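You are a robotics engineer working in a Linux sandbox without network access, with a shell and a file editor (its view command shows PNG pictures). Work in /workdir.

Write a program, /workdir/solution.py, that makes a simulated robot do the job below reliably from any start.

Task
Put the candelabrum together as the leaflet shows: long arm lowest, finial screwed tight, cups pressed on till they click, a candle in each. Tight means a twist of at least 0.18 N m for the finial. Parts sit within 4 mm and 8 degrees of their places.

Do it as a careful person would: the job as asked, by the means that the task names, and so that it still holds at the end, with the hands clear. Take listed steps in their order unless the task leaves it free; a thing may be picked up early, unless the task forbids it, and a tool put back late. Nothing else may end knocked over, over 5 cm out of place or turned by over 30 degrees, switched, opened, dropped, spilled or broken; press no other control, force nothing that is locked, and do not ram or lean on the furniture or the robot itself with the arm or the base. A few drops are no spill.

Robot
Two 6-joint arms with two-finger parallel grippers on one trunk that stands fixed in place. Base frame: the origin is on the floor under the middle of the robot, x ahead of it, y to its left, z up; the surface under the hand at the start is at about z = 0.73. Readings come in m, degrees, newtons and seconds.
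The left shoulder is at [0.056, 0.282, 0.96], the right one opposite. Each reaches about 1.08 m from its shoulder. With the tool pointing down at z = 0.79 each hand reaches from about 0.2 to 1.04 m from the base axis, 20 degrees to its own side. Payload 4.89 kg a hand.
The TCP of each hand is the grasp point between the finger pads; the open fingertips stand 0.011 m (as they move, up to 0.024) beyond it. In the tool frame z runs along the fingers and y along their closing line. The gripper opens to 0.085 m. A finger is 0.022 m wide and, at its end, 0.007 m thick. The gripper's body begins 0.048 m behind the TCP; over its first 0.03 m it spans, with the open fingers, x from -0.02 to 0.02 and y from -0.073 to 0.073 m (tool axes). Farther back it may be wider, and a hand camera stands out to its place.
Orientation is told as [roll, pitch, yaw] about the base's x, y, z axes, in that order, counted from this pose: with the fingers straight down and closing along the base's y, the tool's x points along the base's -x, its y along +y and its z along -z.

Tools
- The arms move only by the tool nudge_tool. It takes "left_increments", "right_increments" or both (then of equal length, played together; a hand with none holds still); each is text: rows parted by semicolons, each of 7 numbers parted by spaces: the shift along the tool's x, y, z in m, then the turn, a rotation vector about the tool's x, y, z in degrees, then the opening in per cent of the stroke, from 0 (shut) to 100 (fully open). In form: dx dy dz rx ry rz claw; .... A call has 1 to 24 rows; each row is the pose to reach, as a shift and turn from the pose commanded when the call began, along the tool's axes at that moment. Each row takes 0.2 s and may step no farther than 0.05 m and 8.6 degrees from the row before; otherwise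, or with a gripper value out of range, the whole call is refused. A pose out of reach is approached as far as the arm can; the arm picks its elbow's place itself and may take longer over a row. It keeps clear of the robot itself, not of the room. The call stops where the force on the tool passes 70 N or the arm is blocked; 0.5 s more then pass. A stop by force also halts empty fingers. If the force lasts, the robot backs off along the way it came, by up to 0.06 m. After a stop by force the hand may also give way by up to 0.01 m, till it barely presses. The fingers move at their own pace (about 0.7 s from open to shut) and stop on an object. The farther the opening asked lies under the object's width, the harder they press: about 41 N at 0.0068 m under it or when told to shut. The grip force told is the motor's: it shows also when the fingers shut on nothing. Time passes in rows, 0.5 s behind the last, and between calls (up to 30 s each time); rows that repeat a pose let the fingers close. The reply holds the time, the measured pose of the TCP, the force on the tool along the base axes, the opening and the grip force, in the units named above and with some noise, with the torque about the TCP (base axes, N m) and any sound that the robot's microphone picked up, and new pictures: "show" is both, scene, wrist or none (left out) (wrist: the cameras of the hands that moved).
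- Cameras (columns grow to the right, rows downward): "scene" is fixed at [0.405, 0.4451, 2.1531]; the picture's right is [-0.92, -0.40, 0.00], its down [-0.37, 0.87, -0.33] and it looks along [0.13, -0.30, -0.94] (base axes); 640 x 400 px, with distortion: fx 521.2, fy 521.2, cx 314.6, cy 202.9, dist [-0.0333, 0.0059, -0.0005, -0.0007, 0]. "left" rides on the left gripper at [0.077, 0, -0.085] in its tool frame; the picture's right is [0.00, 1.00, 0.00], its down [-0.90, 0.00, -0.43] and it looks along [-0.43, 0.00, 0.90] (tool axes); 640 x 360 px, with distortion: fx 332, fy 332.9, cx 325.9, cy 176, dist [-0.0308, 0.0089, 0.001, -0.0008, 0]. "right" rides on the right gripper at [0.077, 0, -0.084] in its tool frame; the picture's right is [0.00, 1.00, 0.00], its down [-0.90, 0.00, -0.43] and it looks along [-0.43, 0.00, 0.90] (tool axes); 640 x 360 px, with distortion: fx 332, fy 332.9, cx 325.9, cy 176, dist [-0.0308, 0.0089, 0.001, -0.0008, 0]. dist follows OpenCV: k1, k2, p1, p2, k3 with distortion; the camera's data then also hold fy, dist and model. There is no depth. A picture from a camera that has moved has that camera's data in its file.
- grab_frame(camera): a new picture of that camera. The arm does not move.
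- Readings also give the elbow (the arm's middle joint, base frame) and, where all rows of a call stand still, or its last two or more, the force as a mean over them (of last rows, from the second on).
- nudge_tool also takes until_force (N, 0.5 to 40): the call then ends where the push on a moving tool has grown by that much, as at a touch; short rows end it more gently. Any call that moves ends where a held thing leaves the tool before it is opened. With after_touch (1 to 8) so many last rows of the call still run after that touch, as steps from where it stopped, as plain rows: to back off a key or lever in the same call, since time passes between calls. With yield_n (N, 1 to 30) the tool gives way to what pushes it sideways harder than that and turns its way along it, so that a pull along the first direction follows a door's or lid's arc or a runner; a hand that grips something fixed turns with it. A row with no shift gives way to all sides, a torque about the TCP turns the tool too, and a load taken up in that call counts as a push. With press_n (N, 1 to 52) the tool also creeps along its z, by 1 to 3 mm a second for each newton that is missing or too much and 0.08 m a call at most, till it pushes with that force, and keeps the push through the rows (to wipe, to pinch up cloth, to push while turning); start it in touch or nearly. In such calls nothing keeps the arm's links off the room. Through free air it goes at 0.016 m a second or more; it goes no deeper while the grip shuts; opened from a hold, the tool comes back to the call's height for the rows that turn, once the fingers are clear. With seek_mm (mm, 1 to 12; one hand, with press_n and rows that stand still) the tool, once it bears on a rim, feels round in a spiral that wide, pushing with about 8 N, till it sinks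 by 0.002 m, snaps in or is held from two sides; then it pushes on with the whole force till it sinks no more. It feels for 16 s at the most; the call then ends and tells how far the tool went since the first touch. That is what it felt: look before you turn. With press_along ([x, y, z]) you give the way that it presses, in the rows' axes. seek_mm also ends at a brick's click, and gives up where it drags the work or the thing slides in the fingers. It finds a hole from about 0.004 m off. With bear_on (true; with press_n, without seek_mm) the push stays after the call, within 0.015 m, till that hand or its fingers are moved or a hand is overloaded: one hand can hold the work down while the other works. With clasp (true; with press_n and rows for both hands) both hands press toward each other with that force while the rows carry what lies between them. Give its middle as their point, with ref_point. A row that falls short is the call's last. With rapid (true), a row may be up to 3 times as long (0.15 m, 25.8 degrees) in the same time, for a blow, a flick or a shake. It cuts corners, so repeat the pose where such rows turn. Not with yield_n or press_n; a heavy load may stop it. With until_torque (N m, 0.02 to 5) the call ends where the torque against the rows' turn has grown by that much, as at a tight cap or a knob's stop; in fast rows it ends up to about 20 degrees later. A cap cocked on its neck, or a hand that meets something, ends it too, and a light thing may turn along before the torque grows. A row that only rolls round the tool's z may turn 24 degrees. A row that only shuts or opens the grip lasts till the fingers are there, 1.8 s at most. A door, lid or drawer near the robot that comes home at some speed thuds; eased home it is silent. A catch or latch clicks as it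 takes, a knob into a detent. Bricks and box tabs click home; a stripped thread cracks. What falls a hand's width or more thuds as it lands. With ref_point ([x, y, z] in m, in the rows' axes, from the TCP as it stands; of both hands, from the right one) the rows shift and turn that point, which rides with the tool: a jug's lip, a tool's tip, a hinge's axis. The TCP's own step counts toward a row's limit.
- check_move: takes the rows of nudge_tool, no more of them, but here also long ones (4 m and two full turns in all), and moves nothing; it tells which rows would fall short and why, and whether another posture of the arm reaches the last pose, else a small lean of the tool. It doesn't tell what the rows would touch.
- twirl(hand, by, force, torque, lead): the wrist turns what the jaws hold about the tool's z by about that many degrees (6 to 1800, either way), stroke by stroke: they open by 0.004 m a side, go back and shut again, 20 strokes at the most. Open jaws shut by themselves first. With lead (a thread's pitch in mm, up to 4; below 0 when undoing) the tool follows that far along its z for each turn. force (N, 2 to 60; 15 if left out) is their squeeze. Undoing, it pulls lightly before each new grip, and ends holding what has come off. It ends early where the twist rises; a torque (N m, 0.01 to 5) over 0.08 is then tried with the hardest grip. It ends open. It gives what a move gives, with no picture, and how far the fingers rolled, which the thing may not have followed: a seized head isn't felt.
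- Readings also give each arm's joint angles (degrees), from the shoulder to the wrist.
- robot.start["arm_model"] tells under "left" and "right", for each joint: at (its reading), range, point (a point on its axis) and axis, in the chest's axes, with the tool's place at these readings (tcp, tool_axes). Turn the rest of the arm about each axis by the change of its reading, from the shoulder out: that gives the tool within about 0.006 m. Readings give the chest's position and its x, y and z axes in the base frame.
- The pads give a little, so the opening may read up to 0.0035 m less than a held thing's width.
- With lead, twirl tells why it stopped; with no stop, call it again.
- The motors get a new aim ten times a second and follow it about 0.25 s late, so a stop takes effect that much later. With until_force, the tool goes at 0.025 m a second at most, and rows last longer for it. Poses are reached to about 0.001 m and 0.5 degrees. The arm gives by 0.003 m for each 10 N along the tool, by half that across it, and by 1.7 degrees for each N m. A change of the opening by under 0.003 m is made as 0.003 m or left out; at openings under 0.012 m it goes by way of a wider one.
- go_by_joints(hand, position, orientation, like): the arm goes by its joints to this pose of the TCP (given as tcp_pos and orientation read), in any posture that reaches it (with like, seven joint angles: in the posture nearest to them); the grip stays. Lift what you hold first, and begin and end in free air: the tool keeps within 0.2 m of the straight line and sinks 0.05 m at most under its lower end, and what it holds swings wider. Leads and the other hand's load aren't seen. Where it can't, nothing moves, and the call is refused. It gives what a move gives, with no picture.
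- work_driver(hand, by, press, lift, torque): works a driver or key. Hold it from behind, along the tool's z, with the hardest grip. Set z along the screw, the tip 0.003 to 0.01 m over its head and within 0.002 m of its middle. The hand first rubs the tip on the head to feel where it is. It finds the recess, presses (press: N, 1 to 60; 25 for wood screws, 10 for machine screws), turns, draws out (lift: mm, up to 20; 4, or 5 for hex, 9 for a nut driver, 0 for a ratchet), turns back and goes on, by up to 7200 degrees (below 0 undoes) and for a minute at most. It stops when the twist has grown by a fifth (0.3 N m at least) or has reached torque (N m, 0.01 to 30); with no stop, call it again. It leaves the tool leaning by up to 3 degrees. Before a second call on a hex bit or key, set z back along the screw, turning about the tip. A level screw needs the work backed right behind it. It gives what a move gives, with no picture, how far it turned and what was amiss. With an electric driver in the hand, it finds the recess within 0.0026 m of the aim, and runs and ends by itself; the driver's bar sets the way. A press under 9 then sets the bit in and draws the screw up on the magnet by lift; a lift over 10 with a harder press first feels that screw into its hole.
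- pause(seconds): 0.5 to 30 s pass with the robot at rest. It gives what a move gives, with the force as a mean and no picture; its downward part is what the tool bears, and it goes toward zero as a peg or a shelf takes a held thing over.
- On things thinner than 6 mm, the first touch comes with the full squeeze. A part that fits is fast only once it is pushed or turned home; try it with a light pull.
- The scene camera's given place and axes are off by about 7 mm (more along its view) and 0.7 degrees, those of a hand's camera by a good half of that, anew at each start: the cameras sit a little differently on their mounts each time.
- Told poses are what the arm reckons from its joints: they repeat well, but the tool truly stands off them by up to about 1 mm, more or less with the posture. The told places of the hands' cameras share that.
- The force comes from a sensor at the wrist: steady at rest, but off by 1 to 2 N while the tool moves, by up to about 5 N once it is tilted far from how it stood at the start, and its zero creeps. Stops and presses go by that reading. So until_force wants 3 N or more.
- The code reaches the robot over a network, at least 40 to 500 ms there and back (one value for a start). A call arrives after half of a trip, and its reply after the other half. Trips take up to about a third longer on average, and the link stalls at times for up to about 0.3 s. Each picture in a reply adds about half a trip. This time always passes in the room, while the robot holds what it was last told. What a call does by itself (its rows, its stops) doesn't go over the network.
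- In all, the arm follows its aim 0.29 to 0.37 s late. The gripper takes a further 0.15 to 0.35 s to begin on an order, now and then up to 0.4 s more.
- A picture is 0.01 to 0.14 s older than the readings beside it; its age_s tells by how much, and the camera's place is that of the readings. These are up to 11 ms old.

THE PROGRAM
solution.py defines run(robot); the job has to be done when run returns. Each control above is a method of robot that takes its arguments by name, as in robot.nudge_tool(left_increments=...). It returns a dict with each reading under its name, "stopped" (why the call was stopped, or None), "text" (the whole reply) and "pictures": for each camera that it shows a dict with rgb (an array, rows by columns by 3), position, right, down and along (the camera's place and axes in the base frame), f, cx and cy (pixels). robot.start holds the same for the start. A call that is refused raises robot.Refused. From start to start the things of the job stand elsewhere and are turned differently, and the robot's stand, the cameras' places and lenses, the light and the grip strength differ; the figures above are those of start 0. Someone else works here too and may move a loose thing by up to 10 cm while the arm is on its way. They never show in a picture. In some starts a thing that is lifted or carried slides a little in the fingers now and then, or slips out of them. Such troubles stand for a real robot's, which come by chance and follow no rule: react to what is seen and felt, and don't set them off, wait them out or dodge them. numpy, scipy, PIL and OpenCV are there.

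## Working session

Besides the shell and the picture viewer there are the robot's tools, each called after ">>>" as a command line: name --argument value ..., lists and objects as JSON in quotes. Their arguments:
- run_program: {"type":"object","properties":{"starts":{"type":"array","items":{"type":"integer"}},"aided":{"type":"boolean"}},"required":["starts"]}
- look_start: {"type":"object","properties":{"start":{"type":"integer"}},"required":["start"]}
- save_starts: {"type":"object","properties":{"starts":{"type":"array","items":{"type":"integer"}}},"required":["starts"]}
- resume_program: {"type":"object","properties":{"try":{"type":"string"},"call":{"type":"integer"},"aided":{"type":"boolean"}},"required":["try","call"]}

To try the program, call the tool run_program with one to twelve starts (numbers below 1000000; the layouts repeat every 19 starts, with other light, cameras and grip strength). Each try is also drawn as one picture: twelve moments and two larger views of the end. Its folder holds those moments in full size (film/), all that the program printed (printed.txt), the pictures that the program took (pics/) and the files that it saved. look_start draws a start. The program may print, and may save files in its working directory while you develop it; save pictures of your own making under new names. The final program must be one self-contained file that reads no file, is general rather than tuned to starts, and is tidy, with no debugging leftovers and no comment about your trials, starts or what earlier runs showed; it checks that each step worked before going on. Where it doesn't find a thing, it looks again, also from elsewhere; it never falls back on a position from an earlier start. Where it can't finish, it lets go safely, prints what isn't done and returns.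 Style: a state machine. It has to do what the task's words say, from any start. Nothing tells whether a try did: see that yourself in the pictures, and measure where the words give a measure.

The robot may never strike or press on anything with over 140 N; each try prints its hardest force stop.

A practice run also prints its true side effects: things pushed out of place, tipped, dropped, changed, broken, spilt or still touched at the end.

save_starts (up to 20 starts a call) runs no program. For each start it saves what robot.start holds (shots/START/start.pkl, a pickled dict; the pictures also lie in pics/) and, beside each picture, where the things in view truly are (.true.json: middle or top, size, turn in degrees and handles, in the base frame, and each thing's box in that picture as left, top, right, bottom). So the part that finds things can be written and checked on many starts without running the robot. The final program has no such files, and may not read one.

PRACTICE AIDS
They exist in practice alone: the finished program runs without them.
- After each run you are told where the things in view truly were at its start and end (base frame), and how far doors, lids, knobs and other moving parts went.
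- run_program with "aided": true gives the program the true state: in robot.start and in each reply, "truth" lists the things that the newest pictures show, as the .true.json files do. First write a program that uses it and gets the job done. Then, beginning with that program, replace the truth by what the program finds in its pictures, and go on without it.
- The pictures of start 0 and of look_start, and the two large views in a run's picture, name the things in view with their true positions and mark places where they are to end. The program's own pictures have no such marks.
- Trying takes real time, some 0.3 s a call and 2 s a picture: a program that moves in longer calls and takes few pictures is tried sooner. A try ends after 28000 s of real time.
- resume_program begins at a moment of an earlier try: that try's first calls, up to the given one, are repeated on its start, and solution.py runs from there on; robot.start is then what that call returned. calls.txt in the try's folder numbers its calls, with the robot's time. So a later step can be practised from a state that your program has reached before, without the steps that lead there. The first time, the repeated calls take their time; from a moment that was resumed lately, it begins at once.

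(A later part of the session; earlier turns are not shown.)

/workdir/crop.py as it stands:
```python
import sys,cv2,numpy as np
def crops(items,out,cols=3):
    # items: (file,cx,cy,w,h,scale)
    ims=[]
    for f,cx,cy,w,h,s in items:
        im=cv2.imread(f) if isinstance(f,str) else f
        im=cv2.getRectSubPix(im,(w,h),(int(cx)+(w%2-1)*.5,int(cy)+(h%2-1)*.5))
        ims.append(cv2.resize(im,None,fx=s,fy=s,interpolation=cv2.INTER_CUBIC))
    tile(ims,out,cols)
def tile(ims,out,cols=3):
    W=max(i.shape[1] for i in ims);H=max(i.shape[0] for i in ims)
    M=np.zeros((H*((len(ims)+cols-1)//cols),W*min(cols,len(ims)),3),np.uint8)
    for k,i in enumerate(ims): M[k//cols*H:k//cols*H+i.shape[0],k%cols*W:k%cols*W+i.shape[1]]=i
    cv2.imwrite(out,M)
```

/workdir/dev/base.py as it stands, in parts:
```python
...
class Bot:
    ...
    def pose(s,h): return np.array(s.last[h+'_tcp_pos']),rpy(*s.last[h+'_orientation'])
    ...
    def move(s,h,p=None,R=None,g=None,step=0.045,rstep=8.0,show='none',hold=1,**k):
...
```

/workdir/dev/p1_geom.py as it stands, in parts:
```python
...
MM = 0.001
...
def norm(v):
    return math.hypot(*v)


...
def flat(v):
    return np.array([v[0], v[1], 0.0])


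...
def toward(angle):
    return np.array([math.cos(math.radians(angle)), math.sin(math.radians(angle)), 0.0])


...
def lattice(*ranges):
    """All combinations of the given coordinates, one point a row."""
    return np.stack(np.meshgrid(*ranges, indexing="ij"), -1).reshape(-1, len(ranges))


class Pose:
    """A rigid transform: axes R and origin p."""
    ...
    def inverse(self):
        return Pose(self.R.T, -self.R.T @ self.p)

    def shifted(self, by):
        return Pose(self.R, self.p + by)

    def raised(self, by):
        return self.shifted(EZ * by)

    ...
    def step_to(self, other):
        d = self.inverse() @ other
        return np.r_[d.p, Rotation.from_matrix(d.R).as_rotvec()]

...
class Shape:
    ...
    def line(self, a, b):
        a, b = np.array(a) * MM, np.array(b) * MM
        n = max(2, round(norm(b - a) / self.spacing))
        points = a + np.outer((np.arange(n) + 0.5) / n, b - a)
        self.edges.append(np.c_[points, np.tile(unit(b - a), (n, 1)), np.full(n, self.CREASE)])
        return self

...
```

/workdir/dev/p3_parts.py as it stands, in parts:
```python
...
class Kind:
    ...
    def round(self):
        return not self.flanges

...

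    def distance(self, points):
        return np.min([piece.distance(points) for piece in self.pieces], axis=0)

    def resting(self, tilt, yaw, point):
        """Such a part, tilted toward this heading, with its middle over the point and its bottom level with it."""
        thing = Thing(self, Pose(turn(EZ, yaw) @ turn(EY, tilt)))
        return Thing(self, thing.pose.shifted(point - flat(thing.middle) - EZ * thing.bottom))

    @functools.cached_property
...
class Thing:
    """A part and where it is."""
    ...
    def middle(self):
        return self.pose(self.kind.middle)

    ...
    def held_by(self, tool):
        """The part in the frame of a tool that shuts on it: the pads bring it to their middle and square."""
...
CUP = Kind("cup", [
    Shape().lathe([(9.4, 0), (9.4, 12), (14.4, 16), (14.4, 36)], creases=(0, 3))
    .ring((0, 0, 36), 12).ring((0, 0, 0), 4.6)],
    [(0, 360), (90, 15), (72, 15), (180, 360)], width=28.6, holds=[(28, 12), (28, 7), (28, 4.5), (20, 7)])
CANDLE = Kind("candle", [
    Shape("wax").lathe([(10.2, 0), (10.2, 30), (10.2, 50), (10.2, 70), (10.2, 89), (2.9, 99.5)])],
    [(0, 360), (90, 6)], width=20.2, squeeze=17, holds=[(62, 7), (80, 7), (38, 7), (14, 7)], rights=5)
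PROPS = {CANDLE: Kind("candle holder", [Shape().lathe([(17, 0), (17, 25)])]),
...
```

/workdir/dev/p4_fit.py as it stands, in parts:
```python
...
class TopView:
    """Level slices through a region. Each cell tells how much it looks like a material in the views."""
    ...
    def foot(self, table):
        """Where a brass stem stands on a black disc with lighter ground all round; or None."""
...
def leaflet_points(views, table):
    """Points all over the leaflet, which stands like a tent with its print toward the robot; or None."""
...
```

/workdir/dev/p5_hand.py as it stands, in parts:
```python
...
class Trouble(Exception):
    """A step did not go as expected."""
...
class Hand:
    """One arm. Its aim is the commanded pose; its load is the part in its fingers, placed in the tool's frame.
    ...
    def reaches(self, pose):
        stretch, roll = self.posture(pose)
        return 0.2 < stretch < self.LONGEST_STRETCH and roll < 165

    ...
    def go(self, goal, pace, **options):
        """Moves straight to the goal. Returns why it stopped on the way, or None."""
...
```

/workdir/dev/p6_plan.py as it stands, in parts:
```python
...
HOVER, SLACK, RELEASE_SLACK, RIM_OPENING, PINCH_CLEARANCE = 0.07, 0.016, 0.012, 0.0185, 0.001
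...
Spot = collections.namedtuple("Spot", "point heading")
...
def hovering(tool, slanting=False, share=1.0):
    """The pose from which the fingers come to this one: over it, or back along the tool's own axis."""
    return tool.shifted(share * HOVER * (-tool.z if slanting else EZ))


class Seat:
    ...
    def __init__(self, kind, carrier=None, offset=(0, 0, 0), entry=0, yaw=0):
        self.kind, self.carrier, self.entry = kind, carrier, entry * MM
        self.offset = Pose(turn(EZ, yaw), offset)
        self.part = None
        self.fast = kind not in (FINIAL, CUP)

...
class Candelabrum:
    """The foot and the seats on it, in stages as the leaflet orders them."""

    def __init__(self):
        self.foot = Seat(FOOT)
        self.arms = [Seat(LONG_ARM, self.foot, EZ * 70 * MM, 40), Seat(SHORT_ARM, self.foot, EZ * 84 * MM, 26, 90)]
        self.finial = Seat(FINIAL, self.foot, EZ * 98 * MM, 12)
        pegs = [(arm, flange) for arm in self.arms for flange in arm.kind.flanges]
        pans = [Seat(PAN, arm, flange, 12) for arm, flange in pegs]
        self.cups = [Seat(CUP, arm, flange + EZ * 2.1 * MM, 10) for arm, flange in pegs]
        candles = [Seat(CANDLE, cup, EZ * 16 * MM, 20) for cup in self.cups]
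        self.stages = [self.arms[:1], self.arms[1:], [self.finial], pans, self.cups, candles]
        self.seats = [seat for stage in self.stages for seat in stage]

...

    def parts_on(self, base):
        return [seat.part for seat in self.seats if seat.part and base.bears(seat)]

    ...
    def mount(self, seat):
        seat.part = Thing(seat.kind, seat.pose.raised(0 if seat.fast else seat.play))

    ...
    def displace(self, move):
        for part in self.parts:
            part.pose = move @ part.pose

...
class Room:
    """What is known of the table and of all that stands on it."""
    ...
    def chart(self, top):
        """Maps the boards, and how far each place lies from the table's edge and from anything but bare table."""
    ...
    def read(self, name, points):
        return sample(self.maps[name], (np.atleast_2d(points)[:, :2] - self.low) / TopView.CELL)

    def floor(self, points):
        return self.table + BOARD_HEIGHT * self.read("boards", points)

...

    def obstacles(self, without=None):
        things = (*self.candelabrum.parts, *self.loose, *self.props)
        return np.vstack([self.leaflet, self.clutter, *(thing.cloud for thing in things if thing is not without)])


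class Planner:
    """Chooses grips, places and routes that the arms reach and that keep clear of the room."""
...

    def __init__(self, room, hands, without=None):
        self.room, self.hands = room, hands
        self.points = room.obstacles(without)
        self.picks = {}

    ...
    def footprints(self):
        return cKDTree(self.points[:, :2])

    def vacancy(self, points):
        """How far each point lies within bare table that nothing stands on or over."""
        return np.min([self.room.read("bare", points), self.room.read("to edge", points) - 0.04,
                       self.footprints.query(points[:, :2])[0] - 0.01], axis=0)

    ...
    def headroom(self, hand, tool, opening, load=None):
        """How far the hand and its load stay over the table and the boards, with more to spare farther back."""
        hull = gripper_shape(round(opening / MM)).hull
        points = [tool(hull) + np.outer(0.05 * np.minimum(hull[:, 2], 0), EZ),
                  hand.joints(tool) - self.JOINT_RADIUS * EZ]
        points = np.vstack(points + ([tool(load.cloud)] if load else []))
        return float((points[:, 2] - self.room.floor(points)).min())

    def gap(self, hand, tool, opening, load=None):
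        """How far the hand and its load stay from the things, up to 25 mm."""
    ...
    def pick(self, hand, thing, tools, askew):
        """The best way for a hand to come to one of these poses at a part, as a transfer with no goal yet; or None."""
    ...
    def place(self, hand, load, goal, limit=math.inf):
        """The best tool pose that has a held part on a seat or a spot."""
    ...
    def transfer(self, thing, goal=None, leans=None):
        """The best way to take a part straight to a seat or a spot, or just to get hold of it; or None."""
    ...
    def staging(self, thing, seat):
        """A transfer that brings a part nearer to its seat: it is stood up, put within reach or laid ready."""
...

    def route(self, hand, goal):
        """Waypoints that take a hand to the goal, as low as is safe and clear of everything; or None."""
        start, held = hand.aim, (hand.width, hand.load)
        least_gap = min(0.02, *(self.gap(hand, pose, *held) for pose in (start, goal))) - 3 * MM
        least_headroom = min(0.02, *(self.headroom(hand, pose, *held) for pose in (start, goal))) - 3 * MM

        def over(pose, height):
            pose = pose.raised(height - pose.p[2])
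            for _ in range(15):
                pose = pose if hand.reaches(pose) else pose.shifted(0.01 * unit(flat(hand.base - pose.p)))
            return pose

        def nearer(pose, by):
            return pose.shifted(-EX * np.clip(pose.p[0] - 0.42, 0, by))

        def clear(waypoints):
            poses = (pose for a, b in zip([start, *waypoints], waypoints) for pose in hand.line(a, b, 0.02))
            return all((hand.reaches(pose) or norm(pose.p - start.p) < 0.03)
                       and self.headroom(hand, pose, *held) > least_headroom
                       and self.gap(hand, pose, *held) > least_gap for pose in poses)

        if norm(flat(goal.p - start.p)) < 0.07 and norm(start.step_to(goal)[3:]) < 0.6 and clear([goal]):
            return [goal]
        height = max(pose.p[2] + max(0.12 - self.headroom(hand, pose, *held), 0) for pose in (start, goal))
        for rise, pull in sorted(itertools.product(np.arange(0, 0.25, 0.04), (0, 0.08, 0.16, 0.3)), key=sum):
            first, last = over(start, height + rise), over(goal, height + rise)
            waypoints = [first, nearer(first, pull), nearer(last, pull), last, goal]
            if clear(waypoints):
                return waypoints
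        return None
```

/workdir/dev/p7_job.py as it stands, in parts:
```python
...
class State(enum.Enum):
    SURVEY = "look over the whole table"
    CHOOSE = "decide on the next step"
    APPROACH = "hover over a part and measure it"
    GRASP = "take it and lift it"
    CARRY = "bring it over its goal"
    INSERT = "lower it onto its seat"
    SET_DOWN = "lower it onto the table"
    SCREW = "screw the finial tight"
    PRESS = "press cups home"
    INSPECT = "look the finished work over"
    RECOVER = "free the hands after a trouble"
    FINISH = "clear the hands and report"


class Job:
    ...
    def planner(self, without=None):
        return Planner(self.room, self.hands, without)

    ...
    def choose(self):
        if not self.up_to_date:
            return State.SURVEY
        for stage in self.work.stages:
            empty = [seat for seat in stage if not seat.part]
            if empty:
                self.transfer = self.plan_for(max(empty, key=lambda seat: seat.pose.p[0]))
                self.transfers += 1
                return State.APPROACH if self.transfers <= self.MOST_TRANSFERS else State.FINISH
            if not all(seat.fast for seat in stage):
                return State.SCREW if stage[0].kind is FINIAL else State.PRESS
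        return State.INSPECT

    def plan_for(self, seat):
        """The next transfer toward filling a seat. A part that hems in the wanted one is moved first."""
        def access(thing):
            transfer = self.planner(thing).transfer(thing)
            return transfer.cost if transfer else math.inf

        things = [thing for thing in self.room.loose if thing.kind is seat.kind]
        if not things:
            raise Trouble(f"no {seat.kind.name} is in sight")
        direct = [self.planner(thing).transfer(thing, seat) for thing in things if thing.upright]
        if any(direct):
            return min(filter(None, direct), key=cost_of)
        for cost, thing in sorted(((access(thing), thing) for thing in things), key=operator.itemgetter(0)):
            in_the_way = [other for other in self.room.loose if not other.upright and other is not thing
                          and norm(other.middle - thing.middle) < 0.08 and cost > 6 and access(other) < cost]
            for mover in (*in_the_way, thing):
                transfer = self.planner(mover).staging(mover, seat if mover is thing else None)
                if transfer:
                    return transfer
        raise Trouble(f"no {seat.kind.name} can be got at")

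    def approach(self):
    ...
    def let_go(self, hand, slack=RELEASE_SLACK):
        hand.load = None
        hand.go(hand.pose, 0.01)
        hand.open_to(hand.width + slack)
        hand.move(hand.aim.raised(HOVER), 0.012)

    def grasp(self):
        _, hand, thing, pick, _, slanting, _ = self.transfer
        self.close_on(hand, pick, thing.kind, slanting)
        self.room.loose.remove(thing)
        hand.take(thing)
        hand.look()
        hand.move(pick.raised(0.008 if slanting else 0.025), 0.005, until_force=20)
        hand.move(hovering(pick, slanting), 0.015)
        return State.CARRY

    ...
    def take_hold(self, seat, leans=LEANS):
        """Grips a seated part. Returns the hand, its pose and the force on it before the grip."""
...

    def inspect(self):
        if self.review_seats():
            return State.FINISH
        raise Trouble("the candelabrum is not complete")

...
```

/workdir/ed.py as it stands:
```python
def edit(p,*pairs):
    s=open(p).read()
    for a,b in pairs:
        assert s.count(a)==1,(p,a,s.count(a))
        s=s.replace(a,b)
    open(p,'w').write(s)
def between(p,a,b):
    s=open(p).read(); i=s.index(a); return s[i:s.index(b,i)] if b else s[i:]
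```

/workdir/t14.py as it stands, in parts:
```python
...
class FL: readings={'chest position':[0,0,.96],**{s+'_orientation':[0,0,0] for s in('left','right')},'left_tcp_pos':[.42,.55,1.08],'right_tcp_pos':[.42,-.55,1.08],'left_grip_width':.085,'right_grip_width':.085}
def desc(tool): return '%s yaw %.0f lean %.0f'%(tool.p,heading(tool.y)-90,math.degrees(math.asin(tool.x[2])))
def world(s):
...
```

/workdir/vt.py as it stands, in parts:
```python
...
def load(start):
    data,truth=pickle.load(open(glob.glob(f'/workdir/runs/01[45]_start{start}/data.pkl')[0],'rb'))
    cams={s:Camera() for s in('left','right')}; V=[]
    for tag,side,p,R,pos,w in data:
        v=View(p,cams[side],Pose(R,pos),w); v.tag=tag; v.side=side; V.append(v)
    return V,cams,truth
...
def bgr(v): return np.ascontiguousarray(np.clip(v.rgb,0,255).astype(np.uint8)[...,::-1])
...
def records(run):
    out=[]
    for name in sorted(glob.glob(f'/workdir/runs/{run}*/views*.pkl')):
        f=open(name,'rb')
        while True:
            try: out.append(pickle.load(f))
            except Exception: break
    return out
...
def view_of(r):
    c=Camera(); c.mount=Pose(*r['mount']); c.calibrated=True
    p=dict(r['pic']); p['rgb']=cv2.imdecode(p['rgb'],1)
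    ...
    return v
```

View /workdir/runs/026_start310/film.png

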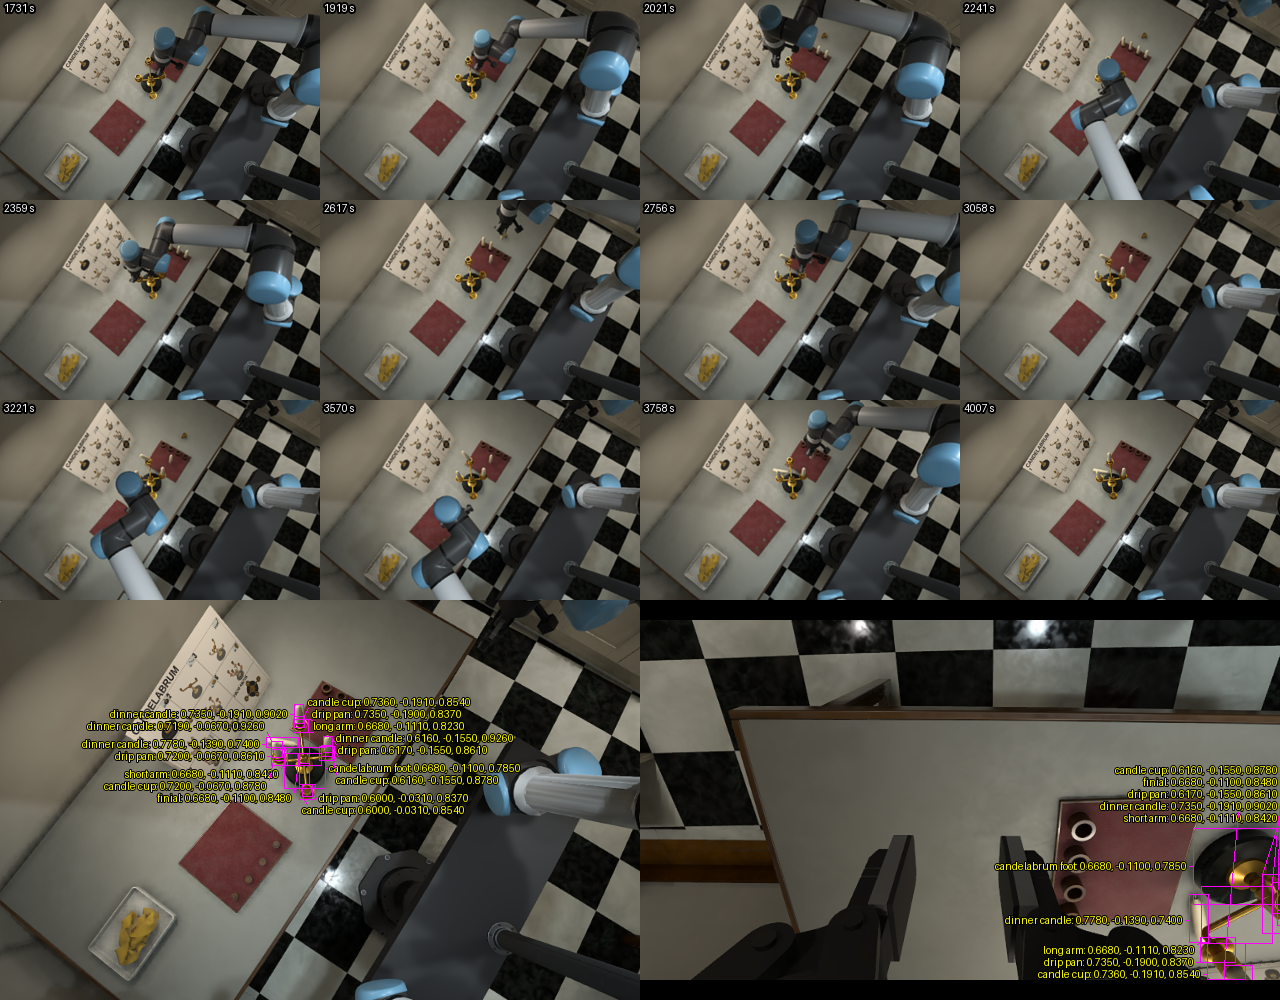

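```bash
cd /workdir && cat > t18.py <<'EOF'
from vt import *
R=records('026_start310')
ims=[]
for n in (18,20,22,37,63,96):
    v=view_of(R[n]); print(n,R[n]['state'],[(u['centre'],u['tilt']) for u in v.truth if u['name']=='dinner candle'])
    ims.append(bgr(v))
tile(ims,'v/t18.png',2)
EOF
OMP_NUM_THREADS=1 python3 t18.py
```

```text
18 SURVEY [([0.653, -0.3, 0.788], 0), ([0.754, -0.173, 0.91], 25), ([0.724, -0.064, 0.926], 0), ([0.623, -0.155, 0.926], 0)]
20 SURVEY [([0.653, -0.3, 0.788], 0), ([0.754, -0.173, 0.91], 25), ([0.724, -0.064, 0.926], 0), ([0.623, -0.155, 0.926], 0)]
22 SURVEY [([0.653, -0.3, 0.788], 0), ([0.754, -0.173, 0.91], 25), ([0.724, -0.064, 0.926], 0), ([0.623, -0.155, 0.926], 0)]
37 PRESS [([0.653, -0.3, 0.788], 0), ([0.742, -0.178, 0.91], 24), ([0.721, -0.067, 0.926], 0), ([0.614, -0.15, 0.926], 0)]
63 PRESS [([0.653, -0.3, 0.788], 0), ([0.751, -0.185, 0.91], 24), ([0.719, -0.067, 0.926], 0), ([0.616, -0.155, 0.926], 0)]
96 CARRY [([0.735, -0.191, 0.902], 0), ([0.778, -0.139, 0.81], 90), ([0.719, -0.067, 0.926], 0), ([0.616, -0.155, 0.926], 0)]
```

View /workdir/v/t18.png

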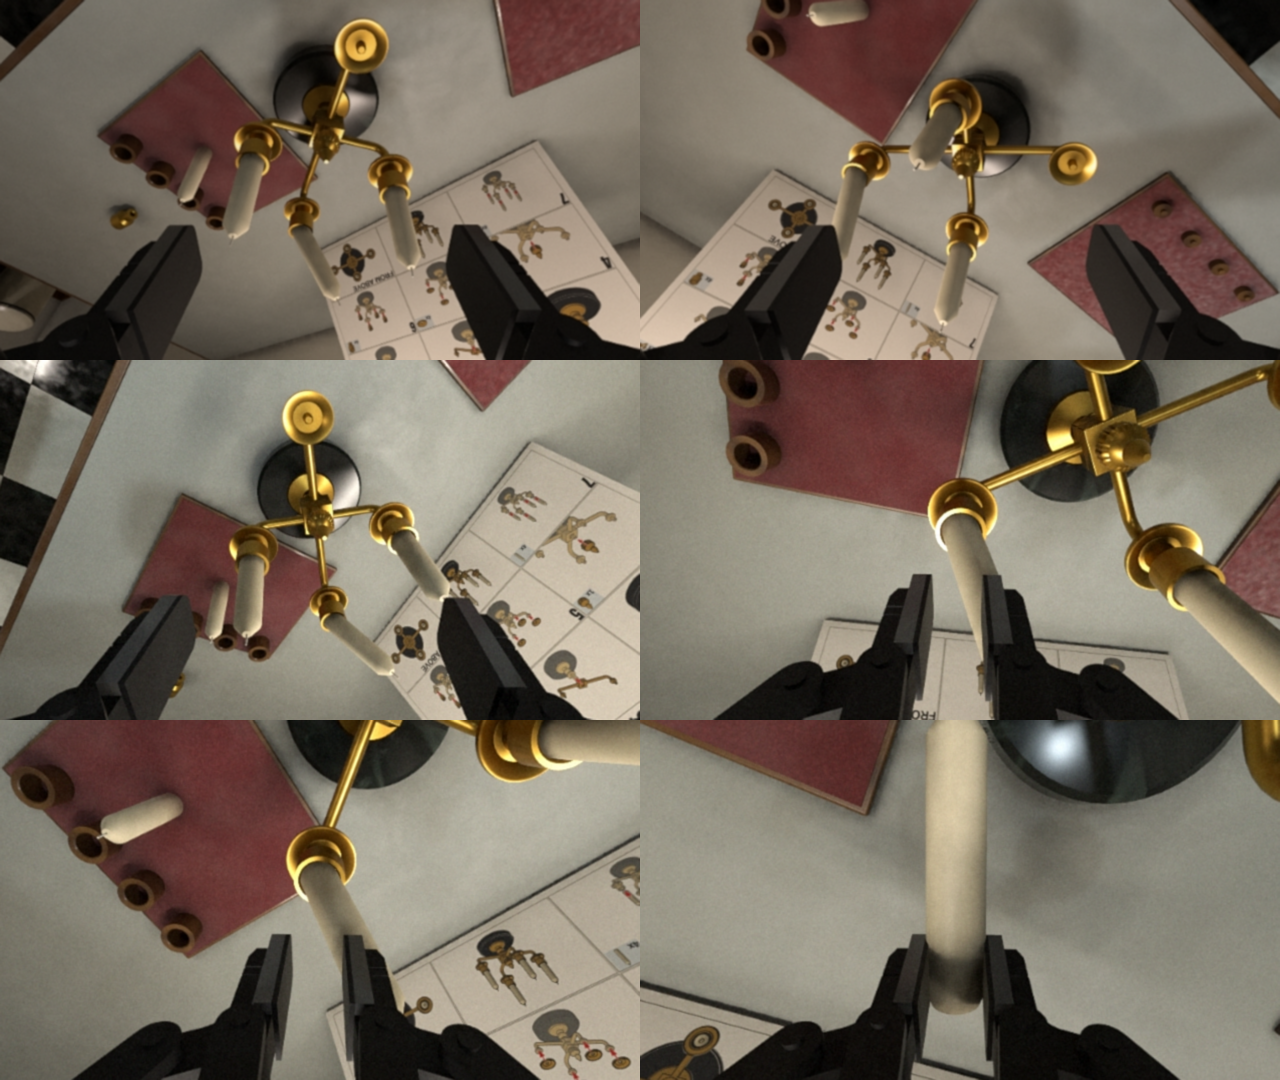

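```bash
cd /workdir && python3 - <<'EOF'
from ed import *
edit('dev/p6_plan.py',("""        for rise, pull in sorted(itertools.product(np.arange(0, 0.25, 0.04), (0, 0.08, 0.16, 0.3)), key=sum):
            first, last = over(start, height + rise), over(goal, height + rise)
            waypoints = [first, nearer(first, pull), nearer(last, pull), last, goal]
            if clear(waypoints):
                return waypoints
        return None""","""        detours = sorted(itertools.product(np.arange(0, 0.25, 0.04), (0, 0.08, 0.16, 0.3)), key=sum)
        sidesteps = (start.shifted(by * toward(angle)) for by in (0.03, 0.06, 0.1) for angle in range(0, 360, 30))
        sidesteps = (pose for pose in sidesteps if clear([pose, over(pose, height + 0.15)]))
        for way_out in itertools.chain([start], itertools.islice(sidesteps, 2)):
            for rise, pull in detours:
                first, last = over(way_out, height + rise), over(goal, height + rise)
                waypoints = [way_out, first, nearer(first, pull), nearer(last, pull), last, goal]
                if clear(waypoints):
                    return waypoints
        return self.route(hand, goal, margin / 2) if hand.load and margin > 0.015 else None"""),
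("    def route(self, hand, goal):","    def route(self, hand, goal, margin=0.02):"),
("least_gap = min(0.02, *(self.gap","least_gap = min(margin, *(self.gap"))
edit('dev/p7_job.py',("""        hand.move(hovering(pick, slanting), 0.015)
""","""        planner, hover = self.planner(), hovering(pick, slanting)
        if all(planner.gap(hand, pose, hand.width, hand.load) > 0 for pose in hand.line(hand.aim, hover, 0.015)):
            hand.move(hover, 0.015)
"""))
EOF
cat t14.py | head -50
```

```text
from vt import *
class FL: readings={'chest position':[0,0,.96],**{s+'_orientation':[0,0,0] for s in('left','right')},'left_tcp_pos':[.42,.55,1.08],'right_tcp_pos':[.42,-.55,1.08],'left_grip_width':.085,'right_grip_width':.085}
def desc(tool): return '%s yaw %.0f lean %.0f'%(tool.p,heading(tool.y)-90,math.degrees(math.asin(tool.x[2])))
def world(s):
    f=f'/tmp/world{s}.pkl'; room=Room()
    if not os.path.exists(f):
        V,cams,truth,foot=loadcal(s); sv=[v for v in V if v.tag=='survey']
        foot.pose=Pose(turn(EZ,90+wrap(heading(foot.pose.x)-90,90)),foot.pose.p)
        top=TopView(sv,room.CENTRE,room.HALF_SIZE); room.chart(top)
        found=detect(top,.73,room.on_table,[foot],STOCK)
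        print(s,[(t.kind.name,round(t.score,2),versus(t,truth)[1]) for t in found if not versus(t,truth)[0] or t.score<.55],len(found))
        pickle.dump((room.maps,leaflet_points(sv,.73),(foot.pose.R,foot.pose.p),[(t.kind.name,t.pose.R,t.pose.p,t.score) for t in found]),open(f,'wb'))
    room.maps,room.leaflet,fp,L=pickle.load(open(f,'rb')); K={k.name:k for k in LOOSE_KINDS}
    room.candelabrum.foot.part=Thing(FOOT,Pose(*fp)); room.loose=[Thing(K[n],Pose(R,p),sc) for n,R,p,sc in L]
    room.props=[Thing(PROPS[t.kind],t.pose) for t in room.loose if t.kind in PROPS]
    return room
if __name__=='__main__':
  verbose='-v' in sys.argv
  for s in map(int,[a for a in sys.argv[1:] if a!='-v']):
    room=world(s); hands=[Hand(FL,x) for x in('left','right')]; C=room.candelabrum; T0=time.time(); line=[]
    for stage in C.stages:
        for seat in sorted(stage,key=lambda s:-s.pose.p[0]):
            while not seat.part:
                t0=time.time(); things=sorted([t for t in room.loose if t.kind is seat.kind],key=lambda t:(not t.upright,-t.score))
                tr=min(filter(None,(Planner(room,hands,t).transfer(t,seat) for t in things if t.upright)),key=cost_of,default=None) or next(filter(None,(Planner(room,hands,t).staging(t,seat) for t in things)),None)
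                if not tr: print('NO PLAN',seat.kind.name,[(t.middle,t.tilt) for t in things]); C.mount(seat); break
                thing=tr.thing; P=Planner(room,hands,thing); spot=tr.goal if tr.goal is not seat else None
                h=tr.hand; load=thing.held_by(tr.pick)
                place=P.place(h,load,tr.goal)
                h.load=None; FL.readings[h.side+'_grip_width']=tr.opening; r1=Planner(room,hands).route(h,hovering(tr.pick,tr.slanting))
                h.aim=hovering(tr.pick,tr.slanting); h.load=load; FL.readings[h.side+'_grip_width']=thing.kind.width; r2=P.route(h,place.tool.raised(HOVER)); h.aim=place.tool.raised(HOVER)
                if verbose and (spot or tr.cost>4): print(seat.kind.name,'tilt %.0f'%thing.tilt,h.side,'cost %.1f'%tr.cost,desc(tr.pick),'->',spot and spot.heading,desc(place.tool),'%.1fs'%(time.time()-t0))
                line.append('%s%s%s:%.0f%s'%(seat.kind.name[:2],h.side[0].upper(),'' if not spot else 'lu'[spot.heading is None],tr.cost,'' if r1 and r2 else ' NOROUTE%d%d'%(not r1,not r2))+'/'*tr.slanting+'~'*int(tr.opening-thing.kind.width>SLACK+1e-4))
                if spot:
                    thing.pose=place.tool@load.pose
                    if spot.heading is None: thing.pose=Pose(p=spot.point)
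                else: room.loose.remove(thing); C.mount(seat)
    print(s,'%.0fs'%(time.time()-T0),' '.join(line))
```

```bash
cd /workdir && cat > t19.py <<'EOF'
# Monte Carlo: whole recovery of a dropped part, with routes
from t14 import *
def recover(room,hands,t,seat):
    room.loose.append(t); line=[]
    for k in range(4):
        tr=(t.upright and Planner(room,hands,t).transfer(t,seat)) or Planner(room,hands,t).staging(t,seat)
        if not tr: line.append('NOPLAN'); break
        P=Planner(room,hands,t); h=tr.hand; load=t.held_by(tr.pick); place=P.place(h,load,tr.goal); hover=hovering(tr.pick,tr.slanting)
        h.aim=h.home; h.load=None; FL.readings[h.side+'_grip_width']=tr.opening
        if not Planner(room,hands).route(h,hover): line.append('NOROUTE1')
        h.aim=tr.pick.raised(.008 if tr.slanting else .025); h.load=load; FL.readings[h.side+'_grip_width']=t.kind.width
        if all(P.gap(h,p,h.width,load)>0 for p in h.line(h.aim,hover,.015)): h.aim=hover
        else: line.append('low')
        n=[0]; old=Planner.route
        def cnt(*a): n[0]+=1; return old(*a)
        Planner.route=cnt; r=P.route(h,place.tool.raised(HOVER)); Planner.route=old
        if not r: line.append('NOROUTE2')
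        else: line+=['side']*int(norm(r[0].p-h.aim.p)>.01)+['tight']*(n[0]>1)
        h.load=None; line.append('%.0f'%tr.cost)
        if tr.goal is seat: break
        t.pose=place.tool@load.pose if tr.goal.heading is not None else Pose(p=tr.goal.point)
    else: line.append('ENDLESS')
    room.loose.remove(t); return ','.join(line)
rng=np.random.default_rng(int(sys.argv[1]))
for s in map(int,sys.argv[2:]):
  for kind,tilts,upto,N in ((CUP,(90,),4,2),(CANDLE,(90,),5,5)):
    room=world(s); hands=[Hand(FL,x) for x in('left','right')]; C=room.candelabrum; out=[]; t0=time.time()
    for st in C.stages[:upto]:
        for seat in st: C.mount(seat); room.loose.remove(next(t for t in room.loose if t.kind is seat.kind))
    for seat in C.stages[upto][:2]: C.mount(seat); room.loose.remove(next(t for t in room.loose if t.kind is seat.kind))
    src=next(t for t in room.loose if t.kind is kind); room.loose.remove(src); seat=C.stages[upto][2]
    for tilt in tilts:
      n=0
      while n<N:
        f=rng.uniform(); p=flat(src.middle*(1-f)+seat.pose.p*f)+np.r_[rng.normal(0,.04,2),0]
        t=kind.resting(tilt,rng.uniform(0,360),p); fl=room.floor(t.cloud)
        if np.ptp(fl)>1e-3: continue
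        t.pose=t.pose.raised(fl[0])
        if cdist(t.cloud,room.obstacles()).min()<3*MM or norm(flat(p-C.foot.part.pose.p))<.07: continue
        n+=1; out.append('(%.2f)'%norm(flat(p-C.foot.part.pose.p))+recover(room,hands,t,seat))
    print(s,kind.name,'%.0fs'%(time.time()-t0),*out,flush=True)
EOF
export OMP_NUM_THREADS=1; (timeout 560 python3 t19.py 1 100 101 102 103 > /tmp/a.txt 2>&1 & timeout 560 python3 t19.py 2 104 105 106 108 > /tmp/b.txt 2>&1; wait); cat /tmp/a.txt /tmp/b.txt
```

```text
100 cup 46s (0.12)NOROUTE1,side,31,2 (0.11)side,38,2
100 candle 40s (0.25)19,2 (0.13)NOPLAN (0.09)NOPLAN (0.24)21,2 (0.09)NOPLAN
101 cup 74s (0.10)side,24,2 (0.19)19,13,1
101 candle 326s (0.11)26,side,17,1 (0.25)24,18,1 (0.24)20,1 (0.09)low,52,18,1 (0.25)23,18,1
104 cup 96s (0.23)30,13,1 (0.13)25,1
104 candle 352s (0.22)23,17,1 (0.30)22,17,1 (0.13)31,18,1 (0.23)20,1 (0.15)26,18,1
105 cup 43s (0.09)NOPLAN (0.14)side,35,14,1
```

```bash
cd /workdir && python3 - <<'EOF'
from ed import *
s=open('dev/p6_plan.py').read()
i=s.index("        def clear(waypoints):")
s=s[:i]+'''        def clear(*waypoints):
            poses = (pose for a, b in zip(waypoints, waypoints[1:]) for pose in hand.line(a, b, 0.02))
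            return all((hand.reaches(pose) or norm(pose.p - start.p) < 0.03)
                       and self.headroom(hand, pose, *held) > least_headroom
                       and self.gap(hand, pose, *held) > least_gap for pose in poses)

        def beside(end, distances):
            """A pose level with this one from which the way up is free."""
            poses = [end.shifted(by * toward(angle)) for by in distances for angle in range(0, 360 if by else 1, 30)]
            return next((pose for pose in poses if clear(end, pose, over(pose, height + 0.15))), end)

        if norm(flat(goal.p - start.p)) < 0.07 and norm(start.step_to(goal)[3:]) < 0.6 and clear(start, goal):
            return [goal]
        height = max(pose.p[2] + max(0.12 - self.headroom(hand, pose, *held), 0) for pose in (start, goal))
        for sidesteps in ((), (0, 0.03, 0.06, 0.1)):
            way_out, way_in = beside(start, sidesteps), beside(goal, sidesteps)
            for rise, pull in sorted(itertools.product(np.arange(0, 0.25, 0.04), (0, 0.08, 0.16, 0.3)), key=sum):
                first, last = over(way_out, height + rise), over(way_in, height + rise)
                waypoints = [way_out, first, nearer(first, pull), nearer(last, pull), last, way_in, goal]
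                if clear(start, *waypoints):
                    return waypoints
        return None
'''
s=s.replace("def route(self, hand, goal, margin=0.02):","def route(self, hand, goal):").replace("least_gap = min(margin, *(self.gap","least_gap = min(0.02, *(self.gap")
open('dev/p6_plan.py','w').write(s)
EOF
cat > t18.py <<'EOF'
from t14 import *
R=records('026_start310'); v=view_of(R[96]); room=Room(); C=room.candelabrum
V=[view_of(r) for r in R[71:89]]; top=TopView(V,room.CENTRE,room.HALF_SIZE); room.chart(top); room.leaflet=leaflet_points(V,.73)
room.loose=v.parts; hands=[Hand(FL,x) for x in('left','right')]; h=hands[1]; h.aim=v.tool; h.load=Thing(CANDLE,v.tool.inverse()@v.load.pose); FL.readings['right_grip_width']=.0202
P=Planner(room,hands)
for pt,a in (([.84,-.18,.73],90),([.6,-.5,.73],270)):
    pl=P.place(h,h.load,Spot(np.array(pt),a)); t0=time.time(); r=pl and P.route(h,pl.tool.raised(HOVER)); print(pl and desc(pl.tool),r and [x.p for x in r],time.time()-t0)
EOF
export OMP_NUM_THREADS=1; python3 t18.py; timeout 100 python3 t19.py 1 100
```

```text
[ 0.84  -0.22   0.757] yaw -90 lean 12 [array([ 0.84 , -0.107,  0.827]), array([ 0.84 , -0.107,  0.877]), array([ 0.84 , -0.107,  0.877]), array([ 0.84 , -0.22 ,  0.877]), array([ 0.84 , -0.22 ,  0.877]), array([ 0.84 , -0.22 ,  0.827]), array([ 0.84 , -0.22 ,  0.827])] 0.38332676887512207
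[ 0.6   -0.46   0.757] yaw 90 lean 12 [array([ 0.84 , -0.107,  0.827]), array([ 0.803, -0.122,  0.997]), array([ 0.803, -0.122,  0.997]), array([ 0.6  , -0.46 ,  0.997]), array([ 0.6  , -0.46 ,  0.997]), array([ 0.6  , -0.46 ,  0.827]), array([ 0.6  , -0.46 ,  0.827])] 0.5254430770874023
100 cup 37s (0.12)side,31,2 (0.11)side,38,2
100 candle 40s (0.25)19,2 (0.13)NOPLAN (0.09)NOPLAN (0.24)21,2 (0.09)NOPLAN
```

```bash
cd /workdir && python3 - <<'EOF'
from ed import *
edit('dev/p6_plan.py',
('''    """The foot and the seats on it, in stages as the leaflet orders them."""

''','''    """The foot and the seats on it, in stages as the leaflet orders them."""

    SPREAD = 0.14

'''),
('''    def parts_on(self, base):''','''    def distance(self, points):
        """How far these points lie from the foot's axis."""
        return norm(np.atleast_2d(points)[:, :2] - self.foot.part.pose.p[:2], axis=1)

    def overhangs(self, thing):
        return self.distance(thing.cloud).min() < self.SPREAD

    def parts_on(self, base):'''),
('''    def obstacles(self, without=None):
        things = (*self.candelabrum.parts, *self.loose, *self.props)
        return np.vstack([self.leaflet, self.clutter, *(thing.cloud for thing in things if thing is not without)])
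''','''    def obstacles(self, *without):
        things = (*self.candelabrum.parts, *self.loose, *self.props)
        return np.vstack([self.leaflet, self.clutter, *(thing.cloud for thing in things if thing not in without)])

    def step_aside(self):
        """The step over free table that takes the candelabrum away from the loose parts under it; or None."""
        work = self.candelabrum
        foot, body = work.foot.part, np.vstack([part.cloud for part in work.parts])
        others, middles = cKDTree(self.obstacles(*work.parts)), np.array([thing.middle for thing in self.loose])
        least_gap = min(others.query(body)[0].min(), 0.015) - MM

        def merit(step):
            return min(work.distance(middles - step).min(), 0.19) - 0.2 * norm((foot.pose.p + step)[:2] - self.CENTRE)

        def free(step):
            return (self.floor(foot.cloud + step).max() < self.table + MM
                    and self.read("to edge", foot.cloud + step).min() > 0.03
                    and all(others.query(body + share * step)[0].min() > least_gap for share in (0.2, 0.5, 0.75, 1)))

        steps = [by * toward(angle) for by in (0.04, 0.07, 0.1) for angle in range(0, 360, 15)]
        steps = [step for step in steps if merit(step) > merit(np.zeros(3)) + 0.01]
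        return next(filter(free, sorted(steps, key=merit, reverse=True)), None)
'''),
('''    def __init__(self, room, hands, without=None):
        self.room, self.hands = room, hands
        self.points = room.obstacles(without)''','''    def __init__(self, room, hands, without=None):
        self.room, self.hands = room, hands
        self.points = room.obstacles(without)'''),
('''        """How far each point lies within bare table that nothing stands on or over."""
        return np.min([self.room.read("bare", points), self.room.read("to edge", points) - 0.04,
                       self.footprints.query(points[:, :2])[0] - 0.01], axis=0)''','''        """How far each point lies within bare table that nothing stands on or is to stand over."""
        return np.min([self.room.read("bare", points), self.room.read("to edge", points) - 0.04,
                       self.footprints.query(points[:, :2])[0] - 0.01,
                       self.room.candelabrum.distance(points) - Candelabrum.SPREAD], axis=0)'''))
edit('dev/p7_job.py',
('''    PRESS = "press cups home"
''','''    PRESS = "press cups home"
    MOVE_ASIDE = "lift the candelabrum away from a part under it"
'''),
('''                self.transfer = self.plan_for(max(empty, key=lambda seat: seat.pose.p[0]))
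                self.transfers += 1
                return State.APPROACH if self.transfers <= self.MOST_TRANSFERS else State.FINISH
''','''                self.transfers += 1
                if self.transfers > self.MOST_TRANSFERS:
                    return State.FINISH
                self.transfer = self.plan_clearing() or self.plan_for(max(empty, key=lambda seat: seat.pose.p[0]))
                return State.APPROACH if self.transfer else State.MOVE_ASIDE
'''),
('''    def plan_for(self, seat):
        """The next transfer toward filling a seat. A part that hems in the wanted one is moved first."""
''','''    def plan_clearing(self):
        """Before the arms go on: a transfer that takes away a part which would lie under them, if there is one."""
        near = [thing for thing in self.room.loose if not self.work.arms[0].part
                and thing.kind.can_lie and not thing.upright and self.work.overhangs(thing)]
        return next(filter(None, (self.planner(thing).staging(thing, None) for thing in near)), None)

    def plan_for(self, seat):
        """The next transfer toward filling a seat; a part that hems in the wanted one is moved first.

        Returns None where the candelabrum itself is in the way."""
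'''),
('''        raise Trouble(f"no {seat.kind.name} can be got at")
''','''        if self.work.finial.fast and any(map(self.work.overhangs, things)):
            return None
        raise Trouble(f"no {seat.kind.name} can be got at")
'''),
('''    def inspect(self):''','''    def move_aside(self):
        step = self.room.step_aside()
        if step is None:
            raise Trouble("there is no room for it")
        hand, tool, _ = self.take_hold(self.work.finial, leans=(0,))
        hand.move(tool.raised(0.017), 0.002)
        hand.go(tool.raised(0.017).shifted(step), 0.004, until_force=8)
        step = flat(hand.pose.p - tool.p)
        hand.go(tool.shifted(step), 0.001)
        self.work.displace(Pose(p=step))
        self.let_go(hand)
        return State.SURVEY

    def inspect(self):'''))
EOF
python3 - <<'EOF'
import re
s=open('/workdir/t19.py').read()
s=s.replace("""        if not tr: line.append('NOPLAN'); break
""","""        if not tr:
            st=room.step_aside() if room.candelabrum.overhangs(t) else None
            if st is None: line.append('NOPLAN'); break
            f=room.candelabrum.finial.part; g=Planner(room,hands,f).transfer(f,leans=(0,))
            line.append('aside%s%s'%(st[:2].round(2),'' if g else 'NOGRIP')); room.candelabrum.displace(Pose(p=st)); total+=st; continue
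        if QUICK: line.append('ok'); break
""").replace("line=[]\n","line=[]; total=np.zeros(3)\n").replace("    room.loose.remove(t); return","    room.candelabrum.displace(Pose(p=-total)); room.loose.remove(t); return").replace("rng=np","QUICK=os.environ.get('QUICK')\nrng=np")
s=s.replace("        n+=1; out","        if QUICK and Planner(room,hands).transfer(t): continue\n        n+=1; out").replace("(90,),5,5)","(90,),5,2)")
open('/workdir/t19.py','w').write(s)
EOF
export OMP_NUM_THREADS=1 QUICK=1; (timeout 560 python3 t19.py 1 100 101 102 103 109 111 > /tmp/a.txt 2>&1 & timeout 560 python3 t19.py 2 104 105 106 108 112 114 > /tmp/b.txt 2>&1; wait); cat /tmp/a.txt /tmp/b.txt
```

```text
Traceback (most recent call last):
  File "/workdir/t19.py", line 47, in <module>
    n+=1; out.append('(%.2f)'%norm(flat(p-C.foot.part.pose.p))+recover(room,hands,t,seat))
                                                               ~~~~~~~^^^^^^^^^^^^^^^^^^^
  File "/workdir/t19.py", line 8, in recover
    st=room.step_aside() if room.candelabrum.overhangs(t) else None
                            ~~~~~~~~~~~~~~~~~~~~~~~~~~^^^
  File "/workdir/dev/p6_plan.py", line 72, in overhangs
    return self.distance(thing.cloud).min() < self.SPREAD
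           ~~~~~~~~~~~~~^^^^^^^^^^^^^
  File "/workdir/dev/p6_plan.py", line 69, in distance
    return norm(np.atleast_2d(points)[:, :2] - self.foot.part.pose.p[:2], axis=1)
TypeError: norm() got an unexpected keyword argument 'axis'
Traceback (most recent call last):
  File "/workdir/t19.py", line 47, in <module>
    n+=1; out.append('(%.2f)'%norm(flat(p-C.foot.part.pose.p))+recover(room,hands,t,seat))
                                                               ~~~~~~~^^^^^^^^^^^^^^^^^^^
  File "/workdir/t19.py", line 8, in recover
    st=room.step_aside() if room.candelabrum.overhangs(t) else None
                            ~~~~~~~~~~~~~~~~~~~~~~~~~~^^^
  File "/workdir/dev/p6_plan.py", line 72, in overhangs
    return self.distance(thing.cloud).min() < self.SPREAD
           ~~~~~~~~~~~~~^^^^^^^^^^^^^
  File "/workdir/dev/p6_plan.py", line 69, in distance
    return norm(np.atleast_2d(points)[:, :2] - self.foot.part.pose.p[:2], axis=1)
TypeError: norm() got an unexpected keyword argument 'axis'
```

```bash
cd /workdir && sed -i 's/return norm(np.atleast_2d(points)\[:, :2\] - self.foot.part.pose.p\[:2\], axis=1)/return cdist([self.foot.part.pose.p[:2]], points[:, :2])[0]/' dev/p6_plan.py
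export OMP_NUM_THREADS=1 QUICK=1; (timeout 560 python3 t19.py 1 100 101 102 103 109 111 > /tmp/a.txt 2>&1 & timeout 560 python3 t19.py 2 104 105 106 108 112 114 > /tmp/b.txt 2>&1; wait); cat /tmp/a.txt /tmp/b.txt
```

```text
100 cup 25s (0.09)aside[-0.09  0.05],ok (0.10)aside[-0.1  -0.03],ok
100 candle 122s (0.08)aside[-0.09  0.05],ok (0.11)aside[-0.09  0.05],ok
101 cup 18s (0.09)aside[0.09 0.05],ok (0.09)aside[0.09 0.05],ok
101 candle 103s (0.15)aside[0.04 0.06],NOPLAN (0.10)aside[-0.07  0.07],ok
102 cup 53s (0.10)aside[-0.09  0.05],ok (0.10)aside[-0.1  -0.03],ok
102 candle 152s (0.35)NOPLAN (0.08)aside[-0.09  0.05],ok
103 cup 57s (0.09)aside[-0.1   0.03],ok (0.08)aside[-0.1   0.03],ok
104 cup 56s (0.09)aside[0.1  0.03],ok (0.15)aside[0.1  0.03],ok
104 candle 289s (0.15)aside[0.1 0. ],NOPLAN (0.08)aside[-0.09 -0.05],ok
105 cup 56s (0.08)aside[-0.07  0.07],ok (0.09)aside[-0.05  0.09],ok
```

```bash
cd /workdir && sed -i 's/holds=\[(62, 7), (80, 7), (38, 7), (14, 7)\], rights=5)/holds=[(62, 7), (80, 7), (38, 7), (14, 7), (50, 1.5)], rights=5)/' dev/p3_parts.py && cat > t20.py <<'EOF'
from t14 import *
rng=np.random.default_rng(int(sys.argv[1])); ims=[]
for s in map(int,sys.argv[2:]):
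    room=world(s); hands=[Hand(FL,x) for x in('left','right')]; C=room.candelabrum; src=next(t for t in room.loose if t.kind is CANDLE)
    for seat in C.seats[:-1]: C.mount(seat)
    room.loose=[]; seat=C.seats[-1]; n=0; bad=0
    im=np.full((700,600,3),255,np.uint8); px=lambda p:(int((p[0]-.4)*1000),int((.6*np.sign(-src.middle[1])*0+ (p[1]*np.sign(src.middle[1])+.15))*1000))
    g=lattice(np.arange(.4,1,.004),np.arange(-.55,.55,.004),[.73])
    for p in g[room.floor(g)>.735]: cv2.circle(im,px(p),2,(200,200,255),-1)
    for p in room.obstacles(): cv2.circle(im,px(p),1,(90,90,90),-1)
    while n<25:
        f=rng.uniform(); p=flat(src.middle*(1-f)+seat.pose.p*f)+np.r_[rng.normal(0,.05,2),0]
        t=CANDLE.resting(90,rng.uniform(0,360),p); fl=room.floor(t.cloud); m=room.floor(t.middle)[0]
        if fl.max()>m+1e-3: continue
        t.pose=t.pose.raised(m)
        if cdist(t.cloud,room.obstacles()).min()<2*MM or norm(flat(p-C.foot.part.pose.p))<.07: continue
        n+=1; ok=Planner(room,hands).transfer(t); bad+=not ok
        cv2.line(im,px(t.pose.p),px(t.pose([0,0,.1])),(0,160,0) if ok else (0,0,255),1 if ok else 3)
    print(s,bad); ims.append(im)
tile(ims,'v/t20_%s.png'%sys.argv[1],3)
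EOF
export OMP_NUM_THREADS=1; (timeout 560 python3 t20.py 1 100 101 102 & timeout 560 python3 t20.py 2 104 105 106; wait); python3 -c "
import cv2,numpy as np
cv2.imwrite('v/t20.png',cv2.resize(np.vstack([cv2.imread('v/t20_%d.png'%k) for k in (1,2)]),None,fx=.7,fy=.7,interpolation=cv2.INTER_AREA))"
```

```text
104 0
105 0
106 0
100 1
101 0
102 0
```

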